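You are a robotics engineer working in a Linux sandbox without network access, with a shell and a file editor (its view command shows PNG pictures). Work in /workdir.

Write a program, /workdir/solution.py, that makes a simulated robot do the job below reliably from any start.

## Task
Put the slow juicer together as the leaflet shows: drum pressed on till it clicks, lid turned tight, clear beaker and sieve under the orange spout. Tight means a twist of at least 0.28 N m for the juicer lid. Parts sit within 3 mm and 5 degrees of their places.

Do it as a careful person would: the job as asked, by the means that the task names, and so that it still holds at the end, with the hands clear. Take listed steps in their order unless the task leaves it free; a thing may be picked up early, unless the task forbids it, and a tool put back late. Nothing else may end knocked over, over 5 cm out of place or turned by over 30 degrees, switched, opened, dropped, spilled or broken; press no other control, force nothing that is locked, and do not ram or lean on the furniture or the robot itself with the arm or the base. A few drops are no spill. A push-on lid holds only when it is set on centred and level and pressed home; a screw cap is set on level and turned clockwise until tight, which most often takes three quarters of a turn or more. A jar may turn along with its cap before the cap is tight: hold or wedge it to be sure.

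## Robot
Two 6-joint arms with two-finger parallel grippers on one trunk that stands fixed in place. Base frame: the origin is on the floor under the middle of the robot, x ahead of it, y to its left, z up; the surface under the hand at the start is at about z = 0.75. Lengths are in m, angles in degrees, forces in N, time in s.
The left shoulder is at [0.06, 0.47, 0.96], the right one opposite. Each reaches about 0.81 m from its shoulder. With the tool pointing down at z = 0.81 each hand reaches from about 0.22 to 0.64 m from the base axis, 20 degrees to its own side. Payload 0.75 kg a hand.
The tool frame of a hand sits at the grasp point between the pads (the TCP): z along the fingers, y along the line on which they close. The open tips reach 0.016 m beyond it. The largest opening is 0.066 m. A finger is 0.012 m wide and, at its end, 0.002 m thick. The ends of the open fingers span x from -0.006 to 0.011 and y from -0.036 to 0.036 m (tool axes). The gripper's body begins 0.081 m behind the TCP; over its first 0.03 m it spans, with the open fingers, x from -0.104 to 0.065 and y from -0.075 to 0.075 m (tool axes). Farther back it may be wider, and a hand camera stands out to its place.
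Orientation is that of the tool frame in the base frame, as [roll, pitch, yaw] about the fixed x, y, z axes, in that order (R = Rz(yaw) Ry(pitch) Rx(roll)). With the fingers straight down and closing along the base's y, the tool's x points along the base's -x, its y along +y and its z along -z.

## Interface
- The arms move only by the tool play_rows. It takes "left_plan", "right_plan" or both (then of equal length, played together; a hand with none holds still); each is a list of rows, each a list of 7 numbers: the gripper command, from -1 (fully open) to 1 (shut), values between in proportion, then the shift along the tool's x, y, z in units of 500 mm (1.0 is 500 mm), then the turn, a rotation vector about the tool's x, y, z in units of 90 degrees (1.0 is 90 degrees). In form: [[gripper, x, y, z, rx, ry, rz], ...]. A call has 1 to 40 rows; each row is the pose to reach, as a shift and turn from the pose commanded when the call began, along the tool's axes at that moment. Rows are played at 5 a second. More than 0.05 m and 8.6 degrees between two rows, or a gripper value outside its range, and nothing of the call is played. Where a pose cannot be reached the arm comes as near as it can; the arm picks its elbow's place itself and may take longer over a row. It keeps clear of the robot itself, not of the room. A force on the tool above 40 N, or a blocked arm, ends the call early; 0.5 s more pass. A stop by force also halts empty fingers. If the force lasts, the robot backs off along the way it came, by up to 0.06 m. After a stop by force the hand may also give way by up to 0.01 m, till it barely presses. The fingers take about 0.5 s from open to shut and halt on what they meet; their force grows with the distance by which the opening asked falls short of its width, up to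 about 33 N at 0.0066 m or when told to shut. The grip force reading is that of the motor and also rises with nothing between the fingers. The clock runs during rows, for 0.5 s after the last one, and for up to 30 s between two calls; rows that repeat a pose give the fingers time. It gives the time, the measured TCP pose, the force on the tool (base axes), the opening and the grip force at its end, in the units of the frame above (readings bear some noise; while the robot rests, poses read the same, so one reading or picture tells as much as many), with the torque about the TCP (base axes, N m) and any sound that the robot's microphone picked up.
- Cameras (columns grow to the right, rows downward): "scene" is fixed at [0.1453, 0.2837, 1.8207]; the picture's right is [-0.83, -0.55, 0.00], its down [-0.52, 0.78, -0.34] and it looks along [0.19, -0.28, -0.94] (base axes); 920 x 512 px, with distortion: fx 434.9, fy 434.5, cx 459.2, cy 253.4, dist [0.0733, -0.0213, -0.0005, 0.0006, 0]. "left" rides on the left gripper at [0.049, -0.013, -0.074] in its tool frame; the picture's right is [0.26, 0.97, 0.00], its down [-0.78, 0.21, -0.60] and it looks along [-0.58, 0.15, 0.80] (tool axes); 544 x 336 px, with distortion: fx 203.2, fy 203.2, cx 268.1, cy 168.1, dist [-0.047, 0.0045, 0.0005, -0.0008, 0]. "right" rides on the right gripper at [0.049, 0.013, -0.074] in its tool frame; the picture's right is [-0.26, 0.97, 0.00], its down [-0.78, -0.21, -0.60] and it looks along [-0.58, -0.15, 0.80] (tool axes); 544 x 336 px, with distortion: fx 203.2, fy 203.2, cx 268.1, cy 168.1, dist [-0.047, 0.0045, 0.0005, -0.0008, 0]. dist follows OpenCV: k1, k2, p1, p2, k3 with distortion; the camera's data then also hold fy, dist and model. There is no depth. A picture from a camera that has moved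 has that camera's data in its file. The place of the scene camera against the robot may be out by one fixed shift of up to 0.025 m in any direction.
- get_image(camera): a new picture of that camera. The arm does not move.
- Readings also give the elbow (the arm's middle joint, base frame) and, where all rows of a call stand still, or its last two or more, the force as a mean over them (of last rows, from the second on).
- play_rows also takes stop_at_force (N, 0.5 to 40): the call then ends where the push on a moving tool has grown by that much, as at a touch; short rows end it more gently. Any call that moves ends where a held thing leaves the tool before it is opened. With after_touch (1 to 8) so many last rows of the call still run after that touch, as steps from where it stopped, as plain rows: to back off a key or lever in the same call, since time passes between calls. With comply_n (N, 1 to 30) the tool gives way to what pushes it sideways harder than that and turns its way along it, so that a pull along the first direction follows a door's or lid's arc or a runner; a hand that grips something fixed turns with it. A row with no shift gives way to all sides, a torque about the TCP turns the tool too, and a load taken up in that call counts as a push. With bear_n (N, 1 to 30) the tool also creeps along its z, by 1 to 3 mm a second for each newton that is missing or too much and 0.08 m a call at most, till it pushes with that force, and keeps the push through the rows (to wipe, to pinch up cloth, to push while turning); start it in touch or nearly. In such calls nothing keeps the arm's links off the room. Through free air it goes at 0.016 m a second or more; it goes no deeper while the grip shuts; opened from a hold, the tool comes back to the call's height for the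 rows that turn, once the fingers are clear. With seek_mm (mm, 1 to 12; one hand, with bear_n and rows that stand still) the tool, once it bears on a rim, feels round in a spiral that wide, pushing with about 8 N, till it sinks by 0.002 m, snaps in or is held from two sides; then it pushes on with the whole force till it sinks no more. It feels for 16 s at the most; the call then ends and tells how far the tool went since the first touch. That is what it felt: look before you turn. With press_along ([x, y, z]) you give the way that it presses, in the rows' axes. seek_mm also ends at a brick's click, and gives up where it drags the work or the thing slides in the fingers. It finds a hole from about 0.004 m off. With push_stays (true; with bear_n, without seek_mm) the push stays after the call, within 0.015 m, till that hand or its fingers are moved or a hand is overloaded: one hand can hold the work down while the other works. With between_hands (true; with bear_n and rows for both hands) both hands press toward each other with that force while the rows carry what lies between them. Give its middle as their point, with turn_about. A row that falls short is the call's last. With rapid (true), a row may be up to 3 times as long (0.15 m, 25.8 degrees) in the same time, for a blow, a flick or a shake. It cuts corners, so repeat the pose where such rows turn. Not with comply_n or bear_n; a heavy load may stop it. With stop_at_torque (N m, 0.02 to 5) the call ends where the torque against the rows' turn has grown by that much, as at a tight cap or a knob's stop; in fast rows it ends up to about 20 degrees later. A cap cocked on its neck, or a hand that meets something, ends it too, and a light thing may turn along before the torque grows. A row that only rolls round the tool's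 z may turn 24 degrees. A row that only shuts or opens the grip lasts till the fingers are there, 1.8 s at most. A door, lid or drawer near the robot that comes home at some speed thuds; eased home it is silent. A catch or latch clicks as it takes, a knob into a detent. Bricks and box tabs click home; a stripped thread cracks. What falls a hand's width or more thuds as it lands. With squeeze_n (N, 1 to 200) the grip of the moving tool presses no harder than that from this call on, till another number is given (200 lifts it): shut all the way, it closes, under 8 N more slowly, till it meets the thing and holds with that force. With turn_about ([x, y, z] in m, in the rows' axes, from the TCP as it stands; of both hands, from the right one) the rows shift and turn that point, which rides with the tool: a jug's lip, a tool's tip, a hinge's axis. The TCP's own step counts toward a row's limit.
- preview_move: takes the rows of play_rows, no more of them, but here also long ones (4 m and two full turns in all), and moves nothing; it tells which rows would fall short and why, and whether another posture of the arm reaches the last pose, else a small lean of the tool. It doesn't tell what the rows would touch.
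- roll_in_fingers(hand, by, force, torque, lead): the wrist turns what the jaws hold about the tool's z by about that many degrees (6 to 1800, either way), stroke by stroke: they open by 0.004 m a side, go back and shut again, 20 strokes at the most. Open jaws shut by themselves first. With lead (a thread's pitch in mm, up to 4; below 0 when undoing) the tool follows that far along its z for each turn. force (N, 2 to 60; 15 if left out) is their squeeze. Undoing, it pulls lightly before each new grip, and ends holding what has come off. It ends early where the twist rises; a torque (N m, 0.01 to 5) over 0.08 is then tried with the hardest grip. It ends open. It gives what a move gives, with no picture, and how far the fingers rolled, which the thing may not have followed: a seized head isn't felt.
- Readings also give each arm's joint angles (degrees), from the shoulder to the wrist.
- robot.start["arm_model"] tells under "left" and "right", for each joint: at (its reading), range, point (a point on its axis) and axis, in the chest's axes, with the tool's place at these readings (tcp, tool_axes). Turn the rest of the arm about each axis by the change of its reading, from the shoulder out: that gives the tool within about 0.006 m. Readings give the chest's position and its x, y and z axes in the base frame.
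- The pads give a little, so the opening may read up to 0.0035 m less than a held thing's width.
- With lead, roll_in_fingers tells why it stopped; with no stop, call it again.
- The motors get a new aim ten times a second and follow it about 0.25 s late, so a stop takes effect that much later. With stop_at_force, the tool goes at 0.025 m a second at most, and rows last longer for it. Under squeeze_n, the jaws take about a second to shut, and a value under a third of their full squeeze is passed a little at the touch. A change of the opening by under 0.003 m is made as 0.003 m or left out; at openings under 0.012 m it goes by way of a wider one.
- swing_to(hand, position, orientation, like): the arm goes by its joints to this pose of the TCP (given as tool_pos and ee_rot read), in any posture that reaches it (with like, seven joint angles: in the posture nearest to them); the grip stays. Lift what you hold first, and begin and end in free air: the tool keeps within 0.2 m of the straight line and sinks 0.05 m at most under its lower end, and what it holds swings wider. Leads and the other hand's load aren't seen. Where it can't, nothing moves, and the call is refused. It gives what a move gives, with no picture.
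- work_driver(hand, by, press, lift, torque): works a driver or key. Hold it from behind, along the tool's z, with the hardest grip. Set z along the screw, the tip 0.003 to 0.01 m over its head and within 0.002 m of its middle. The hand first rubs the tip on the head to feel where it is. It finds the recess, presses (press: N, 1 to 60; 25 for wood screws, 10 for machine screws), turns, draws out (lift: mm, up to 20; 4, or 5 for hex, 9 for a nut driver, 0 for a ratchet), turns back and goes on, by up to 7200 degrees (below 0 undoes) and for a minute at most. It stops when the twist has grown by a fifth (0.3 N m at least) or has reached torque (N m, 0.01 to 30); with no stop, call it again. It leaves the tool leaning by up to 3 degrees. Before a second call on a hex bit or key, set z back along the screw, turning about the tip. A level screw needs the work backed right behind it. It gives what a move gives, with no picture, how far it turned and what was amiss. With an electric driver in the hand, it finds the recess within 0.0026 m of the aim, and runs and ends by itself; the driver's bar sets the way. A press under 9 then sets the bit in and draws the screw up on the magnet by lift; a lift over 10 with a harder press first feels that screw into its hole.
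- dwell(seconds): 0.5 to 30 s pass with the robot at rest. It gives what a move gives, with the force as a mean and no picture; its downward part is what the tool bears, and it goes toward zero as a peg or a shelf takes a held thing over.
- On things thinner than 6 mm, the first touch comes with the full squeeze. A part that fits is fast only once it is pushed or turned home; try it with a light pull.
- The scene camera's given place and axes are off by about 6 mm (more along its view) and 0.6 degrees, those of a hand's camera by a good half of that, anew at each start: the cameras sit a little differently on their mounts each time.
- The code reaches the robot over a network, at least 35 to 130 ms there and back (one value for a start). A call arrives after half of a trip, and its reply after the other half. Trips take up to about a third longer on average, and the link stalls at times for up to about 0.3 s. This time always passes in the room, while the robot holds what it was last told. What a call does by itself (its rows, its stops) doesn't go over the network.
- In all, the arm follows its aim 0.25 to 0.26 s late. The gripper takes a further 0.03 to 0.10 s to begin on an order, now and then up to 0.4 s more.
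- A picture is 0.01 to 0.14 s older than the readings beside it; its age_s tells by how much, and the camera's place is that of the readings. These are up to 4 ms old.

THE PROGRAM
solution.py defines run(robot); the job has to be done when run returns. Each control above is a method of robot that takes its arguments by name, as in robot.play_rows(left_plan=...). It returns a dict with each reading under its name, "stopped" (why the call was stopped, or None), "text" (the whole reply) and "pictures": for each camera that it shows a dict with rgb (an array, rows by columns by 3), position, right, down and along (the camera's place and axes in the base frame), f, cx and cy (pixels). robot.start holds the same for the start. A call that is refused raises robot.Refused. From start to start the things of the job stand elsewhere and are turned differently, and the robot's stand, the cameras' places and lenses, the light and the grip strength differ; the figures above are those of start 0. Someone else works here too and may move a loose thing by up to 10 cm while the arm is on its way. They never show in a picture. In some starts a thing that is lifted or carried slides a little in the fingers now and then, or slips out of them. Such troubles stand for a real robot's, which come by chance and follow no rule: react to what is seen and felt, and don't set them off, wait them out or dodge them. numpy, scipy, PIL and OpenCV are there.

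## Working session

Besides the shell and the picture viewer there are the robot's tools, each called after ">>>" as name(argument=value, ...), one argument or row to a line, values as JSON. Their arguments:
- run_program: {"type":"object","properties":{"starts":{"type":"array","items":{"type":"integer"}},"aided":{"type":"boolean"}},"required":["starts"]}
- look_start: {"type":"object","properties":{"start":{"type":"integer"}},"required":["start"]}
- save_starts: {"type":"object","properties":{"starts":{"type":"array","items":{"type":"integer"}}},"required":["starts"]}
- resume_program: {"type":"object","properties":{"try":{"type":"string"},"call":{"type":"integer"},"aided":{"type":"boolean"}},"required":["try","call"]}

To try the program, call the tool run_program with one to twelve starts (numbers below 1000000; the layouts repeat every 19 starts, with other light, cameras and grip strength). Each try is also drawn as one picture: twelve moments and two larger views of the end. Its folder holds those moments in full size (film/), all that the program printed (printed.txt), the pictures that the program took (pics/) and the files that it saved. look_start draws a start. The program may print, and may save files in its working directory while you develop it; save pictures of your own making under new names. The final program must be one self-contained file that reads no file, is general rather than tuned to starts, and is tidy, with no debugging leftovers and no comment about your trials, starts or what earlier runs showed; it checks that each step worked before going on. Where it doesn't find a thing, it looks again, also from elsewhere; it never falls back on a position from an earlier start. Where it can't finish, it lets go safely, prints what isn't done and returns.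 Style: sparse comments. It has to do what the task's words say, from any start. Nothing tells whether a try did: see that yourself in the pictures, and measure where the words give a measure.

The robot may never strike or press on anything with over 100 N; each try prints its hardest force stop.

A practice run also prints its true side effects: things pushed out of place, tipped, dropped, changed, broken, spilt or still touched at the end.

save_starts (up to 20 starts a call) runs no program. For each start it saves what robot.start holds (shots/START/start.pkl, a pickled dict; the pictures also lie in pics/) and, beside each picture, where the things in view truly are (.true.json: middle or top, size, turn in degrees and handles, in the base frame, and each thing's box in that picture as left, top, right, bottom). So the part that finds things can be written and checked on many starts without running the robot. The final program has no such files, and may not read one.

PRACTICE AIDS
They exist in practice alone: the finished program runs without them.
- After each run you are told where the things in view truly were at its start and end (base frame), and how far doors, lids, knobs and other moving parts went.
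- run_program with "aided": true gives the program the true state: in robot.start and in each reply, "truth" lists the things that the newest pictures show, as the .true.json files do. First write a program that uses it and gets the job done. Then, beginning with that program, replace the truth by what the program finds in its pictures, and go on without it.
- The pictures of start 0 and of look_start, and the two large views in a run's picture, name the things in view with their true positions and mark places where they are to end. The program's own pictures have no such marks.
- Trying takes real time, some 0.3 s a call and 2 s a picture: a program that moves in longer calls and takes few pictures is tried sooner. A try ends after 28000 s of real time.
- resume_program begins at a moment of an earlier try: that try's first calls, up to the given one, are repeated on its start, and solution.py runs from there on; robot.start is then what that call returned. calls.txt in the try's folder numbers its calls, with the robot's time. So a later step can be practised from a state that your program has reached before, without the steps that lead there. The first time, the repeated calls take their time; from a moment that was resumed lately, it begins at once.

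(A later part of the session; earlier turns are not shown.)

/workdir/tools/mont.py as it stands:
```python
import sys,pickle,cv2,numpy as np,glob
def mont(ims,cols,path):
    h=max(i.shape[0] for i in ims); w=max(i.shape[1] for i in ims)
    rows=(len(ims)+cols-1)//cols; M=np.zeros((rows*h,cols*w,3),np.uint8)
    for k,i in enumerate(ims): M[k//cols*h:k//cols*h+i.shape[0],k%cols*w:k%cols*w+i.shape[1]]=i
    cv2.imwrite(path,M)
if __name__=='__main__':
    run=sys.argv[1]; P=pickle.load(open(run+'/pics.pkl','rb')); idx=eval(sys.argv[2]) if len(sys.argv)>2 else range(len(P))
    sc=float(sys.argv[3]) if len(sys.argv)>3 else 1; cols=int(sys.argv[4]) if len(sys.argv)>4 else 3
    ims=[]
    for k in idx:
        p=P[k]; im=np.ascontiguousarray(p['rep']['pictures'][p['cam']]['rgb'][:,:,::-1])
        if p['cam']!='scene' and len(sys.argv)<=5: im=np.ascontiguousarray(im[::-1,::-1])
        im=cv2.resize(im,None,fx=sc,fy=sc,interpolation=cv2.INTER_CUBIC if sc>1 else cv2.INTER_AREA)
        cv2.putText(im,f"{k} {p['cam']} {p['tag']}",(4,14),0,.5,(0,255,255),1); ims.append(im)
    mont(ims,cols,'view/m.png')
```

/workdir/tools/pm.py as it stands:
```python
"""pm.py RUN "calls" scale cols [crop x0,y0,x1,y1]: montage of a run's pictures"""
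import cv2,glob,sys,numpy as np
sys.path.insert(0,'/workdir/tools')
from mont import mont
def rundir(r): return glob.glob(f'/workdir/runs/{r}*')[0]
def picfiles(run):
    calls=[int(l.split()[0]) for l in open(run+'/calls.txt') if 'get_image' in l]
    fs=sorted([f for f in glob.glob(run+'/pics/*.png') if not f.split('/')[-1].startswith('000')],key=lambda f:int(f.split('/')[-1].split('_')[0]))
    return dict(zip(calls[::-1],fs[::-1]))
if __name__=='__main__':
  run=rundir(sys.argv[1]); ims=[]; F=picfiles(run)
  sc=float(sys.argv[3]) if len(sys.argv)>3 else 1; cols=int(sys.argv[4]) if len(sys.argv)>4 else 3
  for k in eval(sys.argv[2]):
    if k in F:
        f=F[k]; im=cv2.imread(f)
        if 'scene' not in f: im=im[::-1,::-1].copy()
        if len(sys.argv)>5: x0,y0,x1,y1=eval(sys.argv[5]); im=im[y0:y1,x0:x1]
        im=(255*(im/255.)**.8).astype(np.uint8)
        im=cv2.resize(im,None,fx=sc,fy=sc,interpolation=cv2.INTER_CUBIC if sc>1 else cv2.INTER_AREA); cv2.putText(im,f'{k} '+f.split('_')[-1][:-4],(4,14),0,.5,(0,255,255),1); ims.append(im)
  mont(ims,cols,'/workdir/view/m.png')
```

View /workdir/runs/055_start115/film.png

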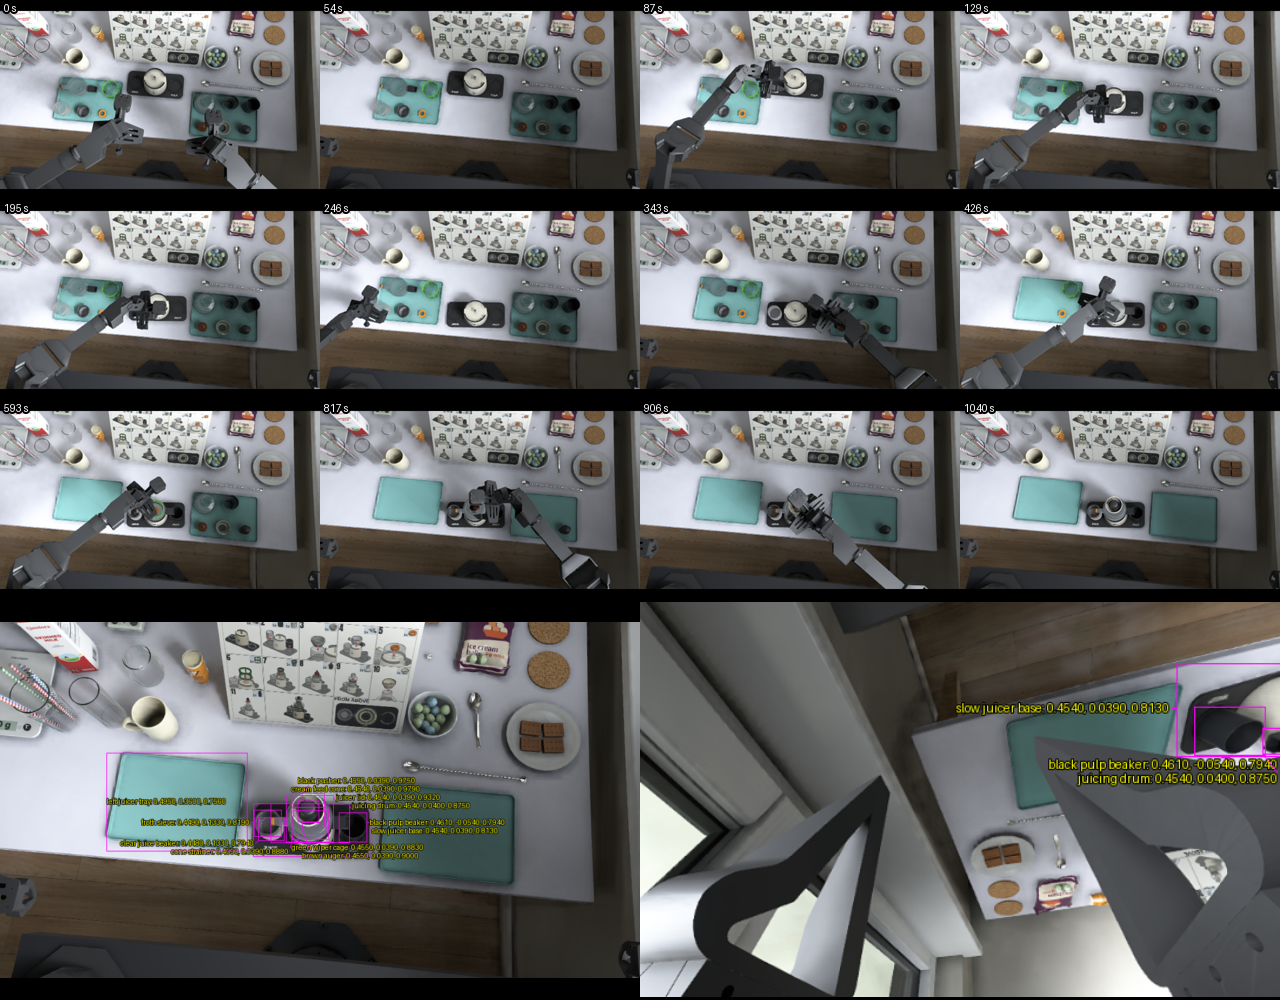

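>>> run_program(
  starts=[120,121,122,123,124,125,126,127,128,129,130,131],
  aided=false,
)

```text
start 120: the program ran to its end; ended at 877 s after 478 calls; force stops 0; side effects: none; picture: runs/056_start120/film.png
truly, at the start (base frame, m): slow juicer base middle [0.6, -0.045, 0.813], turned -90.0 degrees; green wiper cage middle [0.531, 0.167, 0.781], turned -92.0 degrees; clear juice beaker middle [0.427, 0.378, 0.786], turned -92.0 degrees; froth sieve middle [0.424, 0.284, 0.769], turned -92.0 degrees; orange seal middle [0.42, 0.202, 0.759], turned -92.0 degrees; cone strainer middle [0.54, -0.367, 0.786], turned -87.0 degrees; black pulp beaker middle [0.545, -0.461, 0.786], turned -87.0 degrees; brown auger middle [0.417, -0.257, 0.788], turned -87.0 degrees; cream feed cone middle [0.427, -0.349, 0.771], turned -87.0 degrees; black pusher middle [0.432, -0.443, 0.79], turned -87.0 degrees; juicing drum middle [0.537, 0.324, 0.779], turned -92.0 degrees; juicer lid middle [0.529, -0.258, 0.796], turned -87.0 degrees; right juicer tray middle [0.484, -0.354, 0.756], turned -87.0 degrees; left juicer tray middle [0.481, 0.271, 0.756], turned -92.0 degrees; bar spoon middle [0.625, -0.41, 0.754], turned 88.0 degrees
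truly, at the end (base frame, m): slow juicer base middle [0.426, -0.025, 0.813], turned -92.0 degrees; green wiper cage middle [0.427, -0.024, 0.883], turned -94.0 degrees; clear juice beaker middle [0.43, 0.069, 0.794], turned -122.0 degrees; froth sieve middle [0.43, 0.069, 0.819], turned -103.0 degrees; orange seal middle [0.426, -0.024, 0.86], turned -126.0 degrees; cone strainer middle [0.426, -0.024, 0.888], turned -50.0 degrees; black pulp beaker middle [0.423, -0.118, 0.794], turned -23.0 degrees; brown auger middle [0.427, -0.025, 0.9], turned -67.0 degrees; cream feed cone middle [0.426, -0.024, 0.979], turned -35.0 degrees; black pusher middle [0.427, -0.023, 0.975], turned -17.0 degrees; juicing drum middle [0.426, -0.024, 0.875], turned -92.0 degrees; juicer lid middle [0.426, -0.025, 0.932], turned -167.0 degrees; right juicer tray middle [0.484, -0.354, 0.756], turned -87.0 degrees
truly, parts that move: window handle turns from 0 (shut) to 90 (open) degrees: 0 at the start, 0 to 0 on the way, 0 at the end
Base: the base is not where it was; looking again.
The lid is tight: 1.34 N m after 96 degrees.
The juicer is put together.

start 121: the program ran to its end; ended at 1361 s after 496 calls; force stops 0; side effects: none; picture: runs/056_start121/film.png
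truly, at the start (base frame, m): slow juicer base middle [0.547, -0.097, 0.813], turned -90.0 degrees; green wiper cage middle [0.479, 0.129, 0.781], turned -94.0 degrees; clear juice beaker middle [0.381, 0.342, 0.786], turned -94.0 degrees; froth sieve middle [0.374, 0.248, 0.769], turned -94.0 degrees; orange seal middle [0.369, 0.167, 0.759], turned -94.0 degrees; cone strainer middle [0.492, -0.423, 0.786], turned -91.0 degrees; black pulp beaker middle [0.49, -0.517, 0.786], turned -91.0 degrees; brown auger middle [0.376, -0.305, 0.788], turned -91.0 degrees; cream feed cone middle [0.38, -0.397, 0.771], turned -91.0 degrees; black pusher middle [0.379, -0.491, 0.79], turned -91.0 degrees; juicing drum middle [0.489, 0.286, 0.779], turned -94.0 degrees; juicer lid middle [0.488, -0.313, 0.796], turned -91.0 degrees; left juicer tray middle [0.432, 0.235, 0.756], turned -94.0 degrees; right juicer tray middle [0.436, -0.406, 0.756], turned -91.0 degrees; bar spoon middle [0.575, -0.46, 0.754], turned 88.0 degrees
truly, at the end (base frame, m): slow juicer base middle [0.478, -0.072, 0.813], turned -97.0 degrees; green wiper cage middle [0.479, 0.129, 0.781], turned -94.0 degrees; clear juice beaker middle [0.491, 0.02, 0.794], turned -164.0 degrees; froth sieve middle [0.379, 0.343, 0.769], turned -20.0 degrees; orange seal middle [0.369, 0.167, 0.759], turned -94.0 degrees; cone strainer middle [0.492, -0.423, 0.786], turned -91.0 degrees; black pulp beaker middle [0.467, -0.165, 0.794], turned -25.0 degrees; brown auger middle [0.376, -0.305, 0.788], turned -91.0 degrees; cream feed cone middle [0.38, -0.397, 0.771], turned -91.0 degrees; black pusher middle [0.379, -0.491, 0.79], turned -91.0 degrees; juicing drum middle [0.489, 0.286, 0.779], turned -94.0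 degrees; juicer lid middle [0.488, -0.313, 0.796], turned -91.0 degrees; left juicer tray middle [0.432, 0.235, 0.756], turned -94.0 degrees; mug middle [0.62, 0.295, 0.797], turned 110.0 degrees; tall glass middle [0.64, 0.4, 0.825], turned -90.0 degrees; opened yoghurt bottle middle [0.765, 0.2, 0.799], turned 80.0 degrees
Black beaker: the base is not where it was.
Base: the base is not where it was; looking again.
Base: the base is not where it was; looking again.
Base: the base is not where it was; looking again.
Base: the base is not where it was; looking again.
Base: the base is not where it was; looking again.
Base: the base is not where it was; looking again.
Base: the base is not where it was; looking again.
Base: the base is not where it was; looking again.
Base: the base is not where it was; looking again.
Base: the base is not where it was; looking again.
Base: the base is not where it was; looking again.
Base: the base is not where it was; looking again.
Base: the base is not where it was; looking again.
Base: the base is not where it was; looking again.
Black beaker: the base could not be brought within reach.
Sieve: the base is not where it was.
Base: the base is not where it was; looking again.
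Base: the base is not where it was; looking again.
Base: the base is not where it was; looking again.
Base: the base is not where it was; looking again.
Base: the base is not where it was; looking again.
Base: the base is not where it was; looking again.
Base: the base is not where it was; looking again.
Base: the base is not where it was; looking again.
Base: the base is not where it was; looking again.
Base: the base is not where it was; looking again.
Base: the base is not where it was; looking again.
Base: the base is not where it was; looking again.
Base: the base is not where it was; looking again.
Base: the base is not where it was; looking again.
Sieve: the base could not be brought within reach.
Sieve: it is not where it was.
Sieve: it is not where it was.
Sieve: it is not where it was.
While looking for the sieve: the left arm finds no place to look from.
While looking for the sieve: the left arm finds no place to look from.
Stopped: unsupported operand type(s) for -: 'NoneType' and 'float'. Not fitted: sieve, drum, seal, cage, strainer, auger, lid, feed cone, pusher.
While withdrawing: unsupported operand type(s) for -: 'NoneType' and 'float'.

start 122: the program ran to its end; ended at 892 s after 468 calls; force stops 0; side effects: none; picture: runs/056_start122/film.png
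truly, at the start (base frame, m): slow juicer base middle [0.45, 0.005, 0.813], turned -90.0 degrees; green wiper cage middle [0.393, 0.227, 0.781], turned -88.0 degrees; clear juice beaker middle [0.274, 0.429, 0.786], turned -88.0 degrees; froth sieve middle [0.277, 0.335, 0.769], turned -88.0 degrees; orange seal middle [0.28, 0.253, 0.759], turned -88.0 degrees; cone strainer middle [0.401, -0.316, 0.786], turned -90.0 degrees; black pulp beaker middle [0.401, -0.41, 0.786], turned -90.0 degrees; brown auger middle [0.283, -0.2, 0.788], turned -90.0 degrees; cream feed cone middle [0.289, -0.292, 0.771], turned -90.0 degrees; black pusher middle [0.289, -0.386, 0.79], turned -90.0 degrees; juicing drum middle [0.388, 0.383, 0.779], turned -88.0 degrees; juicer lid middle [0.395, -0.206, 0.796], turned -90.0 degrees; bar spoon middle [0.475, -0.36, 0.754], turned 88.0 degrees; right juicer tray middle [0.345, -0.3, 0.756], turned -90.0 degrees; blue ice cream ball middle [0.563, -0.27, 0.779], turned -10.0 degrees; green ice cream ball middle [0.581, -0.238, 0.779], turned -50.0 degrees
truly, at the end (base frame, m): slow juicer base middle [0.35, 0.014, 0.813], turned -88.0 degrees; green wiper cage middle [0.35, 0.014, 0.883], turned -116.0 degrees; clear juice beaker middle [0.346, 0.108, 0.794], turned -99.0 degrees; froth sieve middle [0.346, 0.108, 0.819], turned -148.0 degrees; orange seal middle [0.35, 0.014, 0.86], turned -103.0 degrees; cone strainer middle [0.351, 0.014, 0.888], turned -43.0 degrees; black pulp beaker middle [0.354, -0.079, 0.794], turned -71.0 degrees; brown auger middle [0.35, 0.014, 0.9], turned -58.0 degrees; cream feed cone middle [0.35, 0.014, 0.979], turned -41.0 degrees; black pusher middle [0.35, 0.014, 0.975], turned -102.0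 degrees; juicing drum middle [0.35, 0.015, 0.875], turned -87.0 degrees; juicer lid middle [0.35, 0.014, 0.932], turned -131.0 degrees; left juicer tray middle [0.336, 0.327, 0.756], turned -88.0 degrees; right juicer tray middle [0.345, -0.3, 0.756], turned -90.0 degrees; tall glass middle [0.54, 0.5, 0.825], turned -90.0 degrees; pint glass middle [0.52, 0.611, 0.825], turned -90.0 degrees
truly, parts that move: window handle turns from 0 (shut) to 90 (open) degrees: 0 at the start, 0 to 0 on the way, 0 at the end
Clear beaker: it is not where it was.
The lid is tight: 0.92 N m after 96 degrees.
The juicer is put together.

start 123: the program ran to its end; ended at 891 s after 476 calls; force stops 0; side effects: none; picture: runs/056_start123/film.png
truly, at the start (base frame, m): slow juicer base middle [0.606, -0.046, 0.813], turned -88.0 degrees; green wiper cage middle [0.549, 0.158, 0.781], turned -90.0 degrees; clear juice beaker middle [0.437, 0.364, 0.786], turned -90.0 degrees; froth sieve middle [0.437, 0.27, 0.769], turned -90.0 degrees; orange seal middle [0.437, 0.188, 0.759], turned -90.0 degrees; cone strainer middle [0.533, -0.374, 0.786], turned -90.0 degrees; black pulp beaker middle [0.534, -0.468, 0.786], turned -90.0 degrees; brown auger middle [0.415, -0.259, 0.788], turned -90.0 degrees; cream feed cone middle [0.421, -0.351, 0.771], turned -90.0 degrees; black pusher middle [0.422, -0.445, 0.79], turned -90.0 degrees; juicing drum middle [0.549, 0.315, 0.779], turned -90.0 degrees; juicer lid middle [0.527, -0.264, 0.796], turned -90.0 degrees; left juicer tray middle [0.495, 0.26, 0.756], turned -90.0 degrees; right juicer tray middle [0.477, -0.359, 0.756], turned -90.0 degrees; bar spoon middle [0.625, -0.41, 0.754], turned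 88.0 degrees
truly, at the end (base frame, m): slow juicer base middle [0.453, -0.055, 0.813], turned -90.0 degrees; green wiper cage middle [0.453, -0.054, 0.883], turned -99.0 degrees; clear juice beaker middle [0.453, 0.04, 0.794], turned -120.0 degrees; froth sieve middle [0.453, 0.04, 0.819], turned -120.0 degrees; orange seal middle [0.453, -0.055, 0.86], turned -122.0 degrees; cone strainer middle [0.453, -0.055, 0.888], turned -56.0 degrees; black pulp beaker middle [0.452, -0.148, 0.794], turned -26.0 degrees; brown auger middle [0.453, -0.055, 0.9], turned -69.0 degrees; cream feed cone middle [0.453, -0.054, 0.979], turned -38.0 degrees; black pusher middle [0.453, -0.055, 0.975], turned -14.0 degrees; juicing drum middle [0.453, -0.054, 0.875], turned -91.0 degrees; juicer lid middle [0.453, -0.055, 0.932], turned -130.0 degrees; right juicer tray middle [0.477, -0.359, 0.756], turned -90.0 degrees
truly, parts that move: window handle turns from 0 (shut) to 90 (open) degrees: 0 at the start, 0 to 0 on the way, 0 at the end
The lid is tight: 0.79 N m after 96 degrees.
The juicer is put together.

start 124: the program ran to its end; ended at 896 s after 485 calls; force stops 0; side effects: none; picture: runs/056_start124/film.png
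truly, at the start (base frame, m): slow juicer base middle [0.61, -0.048, 0.813], turned -88.0 degrees; green wiper cage middle [0.544, 0.17, 0.781], turned -87.0 degrees; clear juice beaker middle [0.422, 0.37, 0.786], turned -87.0 degrees; froth sieve middle [0.427, 0.276, 0.769], turned -87.0 degrees; orange seal middle [0.431, 0.194, 0.759], turned -87.0 degrees; cone strainer middle [0.544, -0.373, 0.786], turned -91.0 degrees; black pulp beaker middle [0.542, -0.467, 0.786], turned -91.0 degrees; brown auger middle [0.428, -0.255, 0.788], turned -91.0 degrees; cream feed cone middle [0.432, -0.347, 0.771], turned -91.0 degrees; black pusher middle [0.431, -0.441, 0.79], turned -91.0 degrees; juicing drum middle [0.537, 0.327, 0.779], turned -87.0 degrees; juicer lid middle [0.54, -0.263, 0.796], turned -91.0 degrees; right juicer tray middle [0.488, -0.356, 0.756], turned -91.0 degrees; left juicer tray middle [0.485, 0.269, 0.756], turned -87.0 degrees; bar spoon middle [0.625, -0.41, 0.754], turned 88.0 degrees
truly, at the end (base frame, m): slow juicer base middle [0.467, -0.04, 0.813], turned -92.0 degrees; green wiper cage middle [0.467, -0.04, 0.883], turned -97.0 degrees; clear juice beaker middle [0.471, 0.054, 0.794], turned -107.0 degrees; froth sieve middle [0.471, 0.053, 0.819], turned -97.0 degrees; orange seal middle [0.467, -0.04, 0.86], turned -91.0 degrees; cone strainer middle [0.466, -0.04, 0.888], turned -61.0 degrees; black pulp beaker middle [0.462, -0.134, 0.794], turned -31.0 degrees; brown auger middle [0.467, -0.039, 0.9], turned -70.0 degrees; cream feed cone middle [0.466, -0.04, 0.979], turned -41.0 degrees; black pusher middle [0.467, -0.039, 0.975], turned -71.0 degrees; juicing drum middle [0.467, -0.039, 0.875], turned -92.0 degrees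; juicer lid middle [0.467, -0.04, 0.932], turned -131.0 degrees; right juicer tray middle [0.488, -0.356, 0.756], turned -91.0 degrees
truly, parts that move: window handle turns from 0 (shut) to 90 (open) degrees: 0 at the start, 0 to 0 on the way, 0 at the end
Base: the base is not where it was; looking again.
Black beaker: it slid in the fingers and has been set back.
The lid is tight: 0.78 N m after 96 degrees.
The juicer is put together.

start 125: the program ran to its end; ended at 921 s after 494 calls; force stops 0; side effects: none; picture: runs/056_start125/film.png
truly, at the start (base frame, m): slow juicer base middle [0.602, 0.057, 0.813], turned -92.0 degrees; green wiper cage middle [0.531, 0.266, 0.781], turned -92.0 degrees; clear juice beaker middle [0.427, 0.476, 0.786], turned -92.0 degrees; froth sieve middle [0.423, 0.382, 0.769], turned -92.0 degrees; orange seal middle [0.42, 0.3, 0.759], turned -92.0 degrees; cone strainer middle [0.539, -0.267, 0.786], turned -87.0 degrees; black pulp beaker middle [0.544, -0.361, 0.786], turned -87.0 degrees; brown auger middle [0.416, -0.157, 0.788], turned -87.0 degrees; cream feed cone middle [0.426, -0.248, 0.771], turned -87.0 degrees; black pusher middle [0.431, -0.342, 0.79], turned -87.0 degrees; juicing drum middle [0.537, 0.423, 0.779], turned -92.0 degrees; juicer lid middle [0.528, -0.157, 0.796], turned -87.0 degrees; right juicer tray middle [0.482, -0.253, 0.756], turned -87.0 degrees; bar spoon middle [0.625, -0.31, 0.754], turned 88.0 degrees
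truly, at the end (base frame, m): slow juicer base middle [0.447, 0.061, 0.813], turned -92.0 degrees; green wiper cage middle [0.449, 0.061, 0.883], turned -125.0 degrees; clear juice beaker middle [0.451, 0.155, 0.794], turned -171.0 degrees; froth sieve middle [0.45, 0.154, 0.819], turned -165.0 degrees; orange seal middle [0.447, 0.06, 0.86], turned -117.0 degrees; cone strainer middle [0.448, 0.061, 0.888], turned -85.0 degrees; black pulp beaker middle [0.444, -0.033, 0.794], turned -42.0 degrees; brown auger middle [0.448, 0.061, 0.9], turned -107.0 degrees; cream feed cone middle [0.448, 0.061, 0.979], turned -48.0 degrees; black pusher middle [0.448, 0.061, 0.975], turned -38.0 degrees; juicing drum middle [0.447, 0.062, 0.875], turned -92.0 degrees; juicer lid middle [0.447, 0.061, 0.932], turned -152.0 degrees; left juicer tray middle [0.481, 0.37, 0.756], turned -92.0 degrees
truly, parts that move: window handle turns from 0 (shut) to 90 (open) degrees: 0 at the start, 0 to 0 on the way, 0 at the end
The lid is tight: 1.09 N m after 108 degrees.
The juicer is put together.

start 126: the program ran to its end; ended at 899 s after 477 calls; force stops 0; side effects: none; picture: runs/056_start126/film.png
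truly, at the start (base frame, m): slow juicer base middle [0.5, 0.055, 0.813], turned -90.0 degrees; green wiper cage middle [0.441, 0.268, 0.781], turned -92.0 degrees; clear juice beaker middle [0.334, 0.477, 0.786], turned -92.0 degrees; froth sieve middle [0.332, 0.383, 0.769], turned -92.0 degrees; orange seal middle [0.33, 0.301, 0.759], turned -92.0 degrees; cone strainer middle [0.436, -0.271, 0.786], turned -92.0 degrees; black pulp beaker middle [0.433, -0.365, 0.786], turned -92.0 degrees; brown auger middle [0.322, -0.152, 0.788], turned -92.0 degrees; cream feed cone middle [0.325, -0.244, 0.771], turned -92.0 degrees; black pusher middle [0.322, -0.338, 0.79], turned -92.0 degrees; juicing drum middle [0.445, 0.425, 0.779], turned -92.0 degrees; juicer lid middle [0.434, -0.161, 0.796], turned -92.0 degrees; right juicer tray middle [0.381, -0.254, 0.756], turned -92.0 degrees; bar spoon middle [0.525, -0.31, 0.754], turned 88.0 degrees; blue ice cream ball middle [0.613, -0.22, 0.779], turned -10.0 degrees; green ice cream ball middle [0.631, -0.188, 0.779], turned -50.0 degrees
truly, at the end (base frame, m): slow juicer base middle [0.344, 0.056, 0.813], turned -90.0 degrees; green wiper cage middle [0.344, 0.056, 0.883], turned -121.0 degrees; clear juice beaker middle [0.343, 0.15, 0.794], turned -121.0 degrees; froth sieve middle [0.344, 0.15, 0.819], turned -161.0 degrees; cone strainer middle [0.343, 0.055, 0.888], turned -45.0 degrees; black pulp beaker middle [0.345, -0.037, 0.794], turned -62.0 degrees; brown auger middle [0.344, 0.056, 0.9], turned -101.0 degrees; cream feed cone middle [0.344, 0.056, 0.979], turned -98.0 degrees; black pusher middle [0.344, 0.055, 0.975], turned -32.0 degrees; juicing drum middle [0.344, 0.057, 0.875], turned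 -89.0 degrees; juicer lid middle [0.344, 0.056, 0.932], turned 179.0 degrees; left juicer tray middle [0.39, 0.371, 0.756], turned -92.0 degrees; paper straw middle [0.572, 0.631, 0.858], turned -84.0 degrees; paper straw middle [0.545, 0.68, 0.858], turned 145.0 degrees; paper straw middle [0.552, 0.686, 0.858], turned 134.0 degrees; right juicer tray middle [0.381, -0.254, 0.756], turned -92.0 degrees
The lid is tight: 1.01 N m after 96 degrees.
Pusher: it does not sit in its place.
The juicer is put together.

start 127: the program ran to its end; ended at 880 s after 471 calls; force stops 0; side effects: none; picture: runs/056_start127/film.png
truly, at the start (base frame, m): slow juicer base middle [0.55, 0.055, 0.813], turned -90.0 degrees; green wiper cage middle [0.499, 0.258, 0.781], turned -90.0 degrees; clear juice beaker middle [0.387, 0.464, 0.786], turned -90.0 degrees; froth sieve middle [0.387, 0.37, 0.769], turned -90.0 degrees; orange seal middle [0.387, 0.288, 0.759], turned -90.0 degrees; cone strainer middle [0.494, -0.273, 0.786], turned -87.0 degrees; black pulp beaker middle [0.498, -0.367, 0.786], turned -87.0 degrees; brown auger middle [0.371, -0.163, 0.788], turned -87.0 degrees; cream feed cone middle [0.381, -0.254, 0.771], turned -87.0 degrees; black pusher middle [0.385, -0.348, 0.79], turned -87.0 degrees; juicing drum middle [0.499, 0.415, 0.779], turned -90.0 degrees; juicer lid middle [0.483, -0.164, 0.796], turned -87.0 degrees; right juicer tray middle [0.437, -0.26, 0.756], turned -87.0 degrees; bar spoon middle [0.575, -0.31, 0.754], turned 88.0 degrees; blue ice cream ball middle [0.663, -0.22, 0.779], turned -10.0 degrees; green ice cream ball middle [0.681, -0.188, 0.779], turned -50.0 degrees
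truly, at the end (base frame, m): slow juicer base middle [0.399, 0.049, 0.813], turned -88.0 degrees; green wiper cage middle [0.4, 0.048, 0.883], turned -109.0 degrees; clear juice beaker middle [0.395, 0.142, 0.794], turned -110.0 degrees; froth sieve middle [0.396, 0.142, 0.819], turned -90.0 degrees; orange seal middle [0.399, 0.048, 0.86], turned -110.0 degrees; cone strainer middle [0.4, 0.048, 0.888], turned -36.0 degrees; black pulp beaker middle [0.403, -0.045, 0.794], turned -47.0 degrees; brown auger middle [0.399, 0.048, 0.9], turned -48.0 degrees; cream feed cone middle [0.399, 0.049, 0.979], turned -41.0 degrees; black pusher middle [0.4, 0.049, 0.975], turned -27.0 degrees; juicing drum middle [0.399, 0.05, 0.875], turned -86.0 degrees; juicer lid middle [0.399, 0.049, 0.932], turned -133.0 degrees; left juicer tray middle [0.445, 0.36, 0.756], turned -90.0 degrees; right juicer tray middle [0.437, -0.26, 0.756], turned -87.0 degrees
truly, parts that move: window handle turns from 0 (shut) to 90 (open) degrees: 0 at the start, 0 to 0 on the way, 0 at the end
The lid is tight: 0.94 N m after 96 degrees.
The juicer is put together.

start 128: the program ran to its end; ended at 835 s after 461 calls; force stops 0; side effects: none; picture: runs/056_start128/film.png
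truly, at the start (base frame, m): slow juicer base middle [0.5, 0.055, 0.813], turned -90.0 degrees; green wiper cage middle [0.44, 0.293, 0.781], turned -88.0 degrees; clear juice beaker middle [0.322, 0.495, 0.786], turned -88.0 degrees; froth sieve middle [0.325, 0.401, 0.769], turned -88.0 degrees; orange seal middle [0.328, 0.319, 0.759], turned -88.0 degrees; cone strainer middle [0.438, -0.272, 0.786], turned -87.0 degrees; black pulp beaker middle [0.443, -0.366, 0.786], turned -87.0 degrees; brown auger middle [0.315, -0.162, 0.788], turned -87.0 degrees; cream feed cone middle [0.325, -0.254, 0.771], turned -87.0 degrees; black pusher middle [0.33, -0.348, 0.79], turned -87.0 degrees; juicing drum middle [0.436, 0.449, 0.779], turned -88.0 degrees; juicer lid middle [0.427, -0.163, 0.796], turned -87.0 degrees; right juicer tray middle [0.382, -0.259, 0.756], turned -87.0 degrees; bar spoon middle [0.525, -0.31, 0.754], turned 88.0 degrees; blue ice cream ball middle [0.613, -0.22, 0.779], turned -10.0 degrees; green ice cream ball middle [0.631, -0.188, 0.779], turned -50.0 degrees
truly, at the end (base frame, m): slow juicer base middle [0.351, 0.067, 0.813], turned -88.0 degrees; green wiper cage middle [0.351, 0.066, 0.883], turned -121.0 degrees; clear juice beaker middle [0.347, 0.161, 0.794], turned 171.0 degrees; froth sieve middle [0.347, 0.161, 0.819], turned -88.0 degrees; orange seal middle [0.351, 0.067, 0.86], turned -107.0 degrees; cone strainer middle [0.351, 0.067, 0.888], turned -36.0 degrees; black pulp beaker middle [0.354, -0.026, 0.794], turned -46.0 degrees; brown auger middle [0.351, 0.066, 0.9], turned -57.0 degrees; cream feed cone middle [0.351, 0.067, 0.979], turned -43.0 degrees; black pusher middle [0.352, 0.068, 0.975], turned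 -28.0 degrees; juicing drum middle [0.351, 0.068, 0.875], turned -88.0 degrees; juicer lid middle [0.351, 0.067, 0.932], turned -151.0 degrees; window handle middle [0.246, -0.699, 1.287], turned to 0.0 degrees (shut 0.0, open 90.0); left juicer tray middle [0.383, 0.393, 0.756], turned -88.0 degrees; paper straw middle [0.573, 0.631, 0.858], turned -84.0 degrees; paper straw middle [0.545, 0.68, 0.858], turned 145.0 degrees
truly, parts that move: window handle turns from 0 (shut) to 90 (open) degrees: 0 at the start, 0 to 0 on the way, 0 at the end
The lid is tight: 0.89 N m after 112 degrees.
The juicer is put together.

start 129: the program ran to its end; ended at 856 s after 446 calls; force stops 0; side effects: none; picture: runs/056_start129/film.png
truly, at the start (base frame, m): slow juicer base middle [0.55, 0.005, 0.813], turned -90.0 degrees; green wiper cage middle [0.499, 0.208, 0.781], turned -90.0 degrees; clear juice beaker middle [0.387, 0.414, 0.786], turned -90.0 degrees; froth sieve middle [0.387, 0.32, 0.769], turned -90.0 degrees; orange seal middle [0.387, 0.238, 0.759], turned -90.0 degrees; cone strainer middle [0.493, -0.333, 0.786], turned -92.0 degrees; black pulp beaker middle [0.489, -0.427, 0.786], turned -92.0 degrees; brown auger middle [0.38, -0.212, 0.788], turned -92.0 degrees; cream feed cone middle [0.382, -0.305, 0.771], turned -92.0 degrees; black pusher middle [0.378, -0.399, 0.79], turned -92.0 degrees; juicing drum middle [0.499, 0.365, 0.779], turned -90.0 degrees; juicer lid middle [0.491, -0.223, 0.796], turned -92.0 degrees; right juicer tray middle [0.437, -0.315, 0.756], turned -92.0 degrees; left juicer tray middle [0.445, 0.31, 0.756], turned -90.0 degrees
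truly, at the end (base frame, m): slow juicer base middle [0.38, -0.012, 0.813], turned -85.0 degrees; green wiper cage middle [0.381, -0.012, 0.883], turned -119.0 degrees; clear juice beaker middle [0.372, 0.082, 0.794], turned -159.0 degrees; froth sieve middle [0.372, 0.082, 0.819], turned -91.0 degrees; orange seal middle [0.38, -0.012, 0.86], turned -119.0 degrees; cone strainer middle [0.381, -0.012, 0.888], turned -59.0 degrees; black pulp beaker middle [0.388, -0.106, 0.794], turned -42.0 degrees; brown auger middle [0.38, -0.012, 0.9], turned -72.0 degrees; cream feed cone middle [0.38, -0.011, 0.979], turned -34.0 degrees; black pusher middle [0.38, -0.011, 0.975], turned -73.0 degrees; juicing drum middle [0.38, -0.011, 0.875], turned -85.0 degrees; juicer lid middle [0.38, -0.012, 0.932], turned -132.0 degrees; right juicer tray middle [0.437, -0.315, 0.756], turned -92.0 degrees; left juicer tray middle [0.445, 0.31, 0.756], turned -90.0 degrees; paper straw middle [0.595, 0.63, 0.858], turned 145.0 degrees; paper straw middle [0.602, 0.636, 0.858], turned 134.0 degrees
truly, parts that move: window handle turns from 0 (shut) to 90 (open) degrees: 0 at the start, 0 to 0 on the way, 0 at the end
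Base: the base is not where it was; looking again.
The lid is tight: 0.86 N m after 96 degrees.
The juicer is put together.

start 130: the program ran to its end; ended at 863 s after 451 calls; force stops 0; side effects: none; picture: runs/056_start130/film.png
truly, at the start (base frame, m): slow juicer base middle [0.464, -0.046, 0.813], turned -93.0 degrees; green wiper cage middle [0.382, 0.158, 0.781], turned -92.0 degrees; clear juice beaker middle [0.276, 0.367, 0.786], turned -92.0 degrees; froth sieve middle [0.273, 0.273, 0.769], turned -92.0 degrees; orange seal middle [0.27, 0.191, 0.759], turned -92.0 degrees; cone strainer middle [0.389, -0.407, 0.786], turned -89.0 degrees; black pulp beaker middle [0.391, -0.501, 0.786], turned -89.0 degrees; brown auger middle [0.268, -0.294, 0.788], turned -89.0 degrees; cream feed cone middle [0.276, -0.385, 0.771], turned -89.0 degrees; black pusher middle [0.278, -0.479, 0.79], turned -89.0 degrees; juicing drum middle [0.386, 0.315, 0.779], turned -92.0 degrees; juicer lid middle [0.38, -0.297, 0.796], turned -89.0 degrees; right juicer tray middle [0.332, -0.392, 0.756], turned -89.0 degrees; left juicer tray middle [0.331, 0.261, 0.756], turned -92.0 degrees; bar spoon middle [0.475, -0.41, 0.754], turned 88.0 degrees; juicer leaflet middle [0.655, -0.045, 0.883], turned -90.0 degrees
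truly, at the end (base frame, m): slow juicer base middle [0.29, -0.059, 0.813], turned -96.0 degrees; green wiper cage middle [0.29, -0.061, 0.883], turned -117.0 degrees; clear juice beaker middle [0.298, 0.034, 0.794], turned -92.0 degrees; froth sieve middle [0.298, 0.034, 0.819], turned -74.0 degrees; orange seal middle [0.29, -0.059, 0.86], turned -108.0 degrees; cone strainer middle [0.29, -0.059, 0.888], turned -27.0 degrees; black pulp beaker middle [0.28, -0.153, 0.794], turned -59.0 degrees; brown auger middle [0.29, -0.059, 0.9], turned -49.0 degrees; cream feed cone middle [0.29, -0.059, 0.979], turned -10.0 degrees; black pusher middle [0.29, -0.058, 0.975], turned -78.0 degrees; juicing drum middle [0.29, -0.058, 0.875], turned -95.0 degrees; juicer lid middle [0.29, -0.059, 0.932], turned -119.0 degrees; paper straw middle [0.495, 0.58, 0.858], turned 145.0 degrees; paper straw middle [0.502, 0.586, 0.858], turned 134.0 degrees; right juicer tray middle [0.332, -0.392, 0.756], turned -89.0 degrees; paper straw middle [0.522, 0.531, 0.858], turned -84.0 degrees
truly, parts that move: window handle turns from 0 (shut) to 90 (open) degrees: 0 at the start, 0 to 0 on the way, 0 at the end
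The lid is tight: 1.01 N m after 100 degrees.
The juicer is put together.

start 131: the program ran to its end; ended at 880 s after 486 calls; force stops 0; side effects: none; picture: runs/056_start131/film.png
truly, at the start (base frame, m): slow juicer base middle [0.5, 0.055, 0.813], turned -90.0 degrees; green wiper cage middle [0.428, 0.264, 0.781], turned -92.0 degrees; clear juice beaker middle [0.325, 0.474, 0.786], turned -92.0 degrees; froth sieve middle [0.321, 0.38, 0.769], turned -92.0 degrees; orange seal middle [0.318, 0.298, 0.759], turned -92.0 degrees; cone strainer middle [0.451, -0.266, 0.786], turned -90.0 degrees; black pulp beaker middle [0.451, -0.36, 0.786], turned -90.0 degrees; brown auger middle [0.333, -0.15, 0.788], turned -90.0 degrees; cream feed cone middle [0.339, -0.242, 0.771], turned -90.0 degrees; black pusher middle [0.339, -0.336, 0.79], turned -90.0 degrees; juicing drum middle [0.435, 0.42, 0.779], turned -92.0 degrees; juicer lid middle [0.445, -0.156, 0.796], turned -90.0 degrees; right juicer tray middle [0.395, -0.25, 0.756], turned -90.0 degrees; bar spoon middle [0.525, -0.31, 0.754], turned 88.0 degrees; blue ice cream ball middle [0.613, -0.22, 0.779], turned -10.0 degrees; green ice cream ball middle [0.631, -0.188, 0.779], turned -50.0 degrees
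truly, at the end (base frame, m): slow juicer base middle [0.347, 0.057, 0.813], turned -90.0 degrees; green wiper cage middle [0.348, 0.056, 0.883], turned -115.0 degrees; clear juice beaker middle [0.346, 0.15, 0.794], turned -122.0 degrees; froth sieve middle [0.345, 0.151, 0.819], turned -159.0 degrees; orange seal middle [0.347, 0.057, 0.86], turned -115.0 degrees; cone strainer middle [0.347, 0.056, 0.888], turned -58.0 degrees; black pulp beaker middle [0.347, -0.038, 0.794], turned -30.0 degrees; brown auger middle [0.347, 0.057, 0.9], turned -79.0 degrees; cream feed cone middle [0.347, 0.057, 0.979], turned -47.0 degrees; black pusher middle [0.346, 0.058, 0.975], turned -90.0 degrees; juicing drum middle [0.347, 0.058, 0.875], turned -89.0 degrees; juicer lid middle [0.347, 0.057, 0.932], turned -145.0 degrees; left juicer tray middle [0.379, 0.368, 0.756], turned -92.0 degrees; paper straw middle [0.573, 0.631, 0.858], turned -84.0 degrees; paper straw middle [0.545, 0.68, 0.858], turned 145.0 degrees; paper straw middle [0.552, 0.686, 0.858], turned 134.0 degrees
The lid is tight: 1.10 N m after 108 degrees.
The juicer is put together.
```

```bash
cd /workdir; sed -n 1,150p runs/056_start121/calls.txt | awk '{printf "%s:%s ", $1, substr($4,1,1)} END {print ""}'; ls runs/056_start121/pics | grep png | head -70 | tr '\n' ' '
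```

```text
1:s 2:s 3:p 4:g 5:p 6:p 7:g 8:p 9:g 10:p 11:p 12:g 13:p 14:g 15:p 16:g 17:p 18:p 19:g 20:p 21:g 22:p 23:g 24:p 25:g 26:p 27:g 28:p 29:g 30:p 31:p 32:p 33:g 34:p 35:g 36:p 37:g 38:p 39:g 40:p 41:p 42:p 43:p 44:g 45:p 46:g 47:p 48:g 49:p 50:p 51:p 52:g 53:p 54:g 55:p 56:g 57:p 58:g 59:p 60:g 61:p 62:p 63:p 64:p 65:g 66:p 67:g 68:p 69:p 70:g 71:p 72:g 73:p 74:g 75:p 76:g 77:p 78:p 79:p 80:p 81:g 82:p 83:g 84:p 85:p 86:p 87:p 88:g 89:p 90:p 91:p 92:p 93:p 94:p 95:g 96:p 97:p 98:p 99:p 100:g 101:p 102:p 103:g 104:p 105:g 106:p 107:p 108:p 109:p 110:p 111:g 112:p 113:g 114:p 115:p 116:p 117:g 118:p 119:g 120:p 121:p 122:p 123:p 124:p 125:g 126:p 127:g 128:p 129:g 130:p 131:g 132:p 133:p 134:g 135:p 136:p 137:g 138:p 139:g 140:p 141:g 142:p 143:p 144:g 145:p 146:p 147:g 148:p 149:g 150:p 
000_left.png 000_right.png 000_scene.png 005_left.png 009_right.png 011_right.png 015_left.png 018_left.png 020_left.png 024_right.png 027_right.png 029_right.png 032_right.png 034_right.png 037_right.png 042_right.png 044_right.png 046_right.png 049_right.png 055_right.png 058_right.png 060_right.png 065_right.png 068_right.png 070_right.png 072_right.png 075_right.png 081_right.png 084_right.png 088_left.png 090_left.png 093_left.png 095_left.png 101_left.png 104_left.png 109_left.png 117_left.png 123_left.png 127_right.png 129_right.png 136_right.png 139_right.png 144_left.png 146_right.png 153_right.png 156_right.png 158_right.png 160_right.png 164_left.png 168_right.png 170_right.png 172_right.png 176_left.png 179_right.png 182_right.png 184_right.png 187_left.png 191_right.png 193_right.png 195_right.png 199_left.png 202_right.png 205_right.png 207_right.png 210_left.png 214_right.png 216_right.png 218_right.png 222_left.png 225_right.png 
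```

View /workdir/runs/056_start121/film.png

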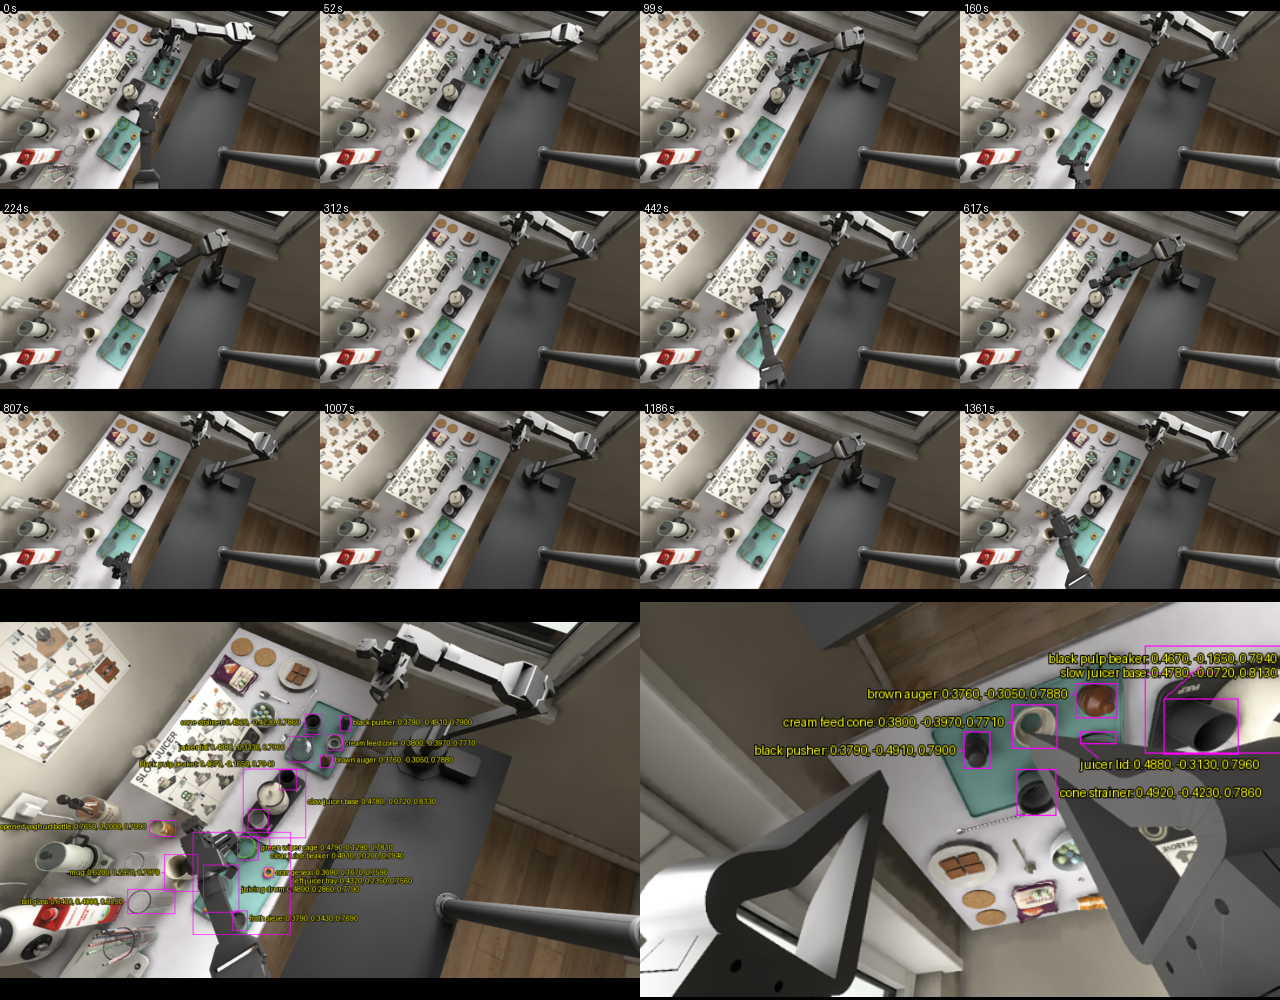

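```bash
cd /workdir && python3 tools/pm.py 056_start121 "[72,103,105,111,113,117,119,125,127,129,131,134]" 0.62 4
```

```text
(no output)
```

View /workdir/view/m.png

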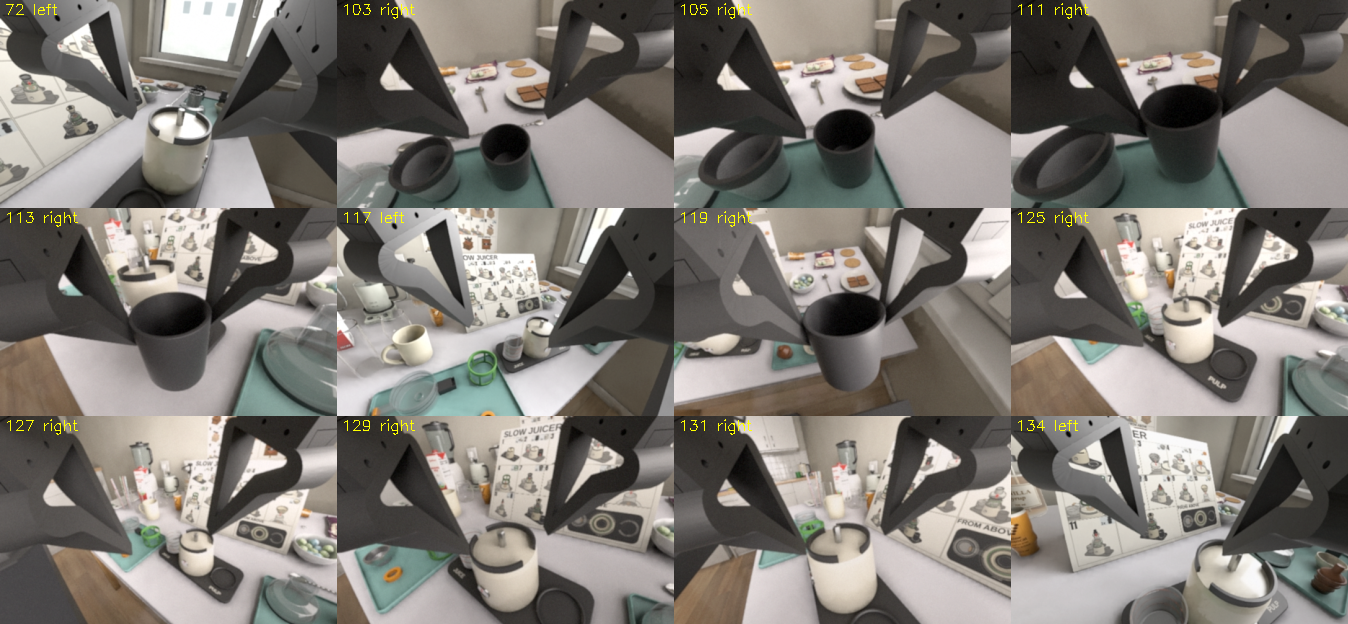

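>>> save_starts(
  starts=[121],
)

```text
shots/121: start.pkl, pics/000_scene.true.json, pics/000_right.true.json, pics/000_left.true.json
```

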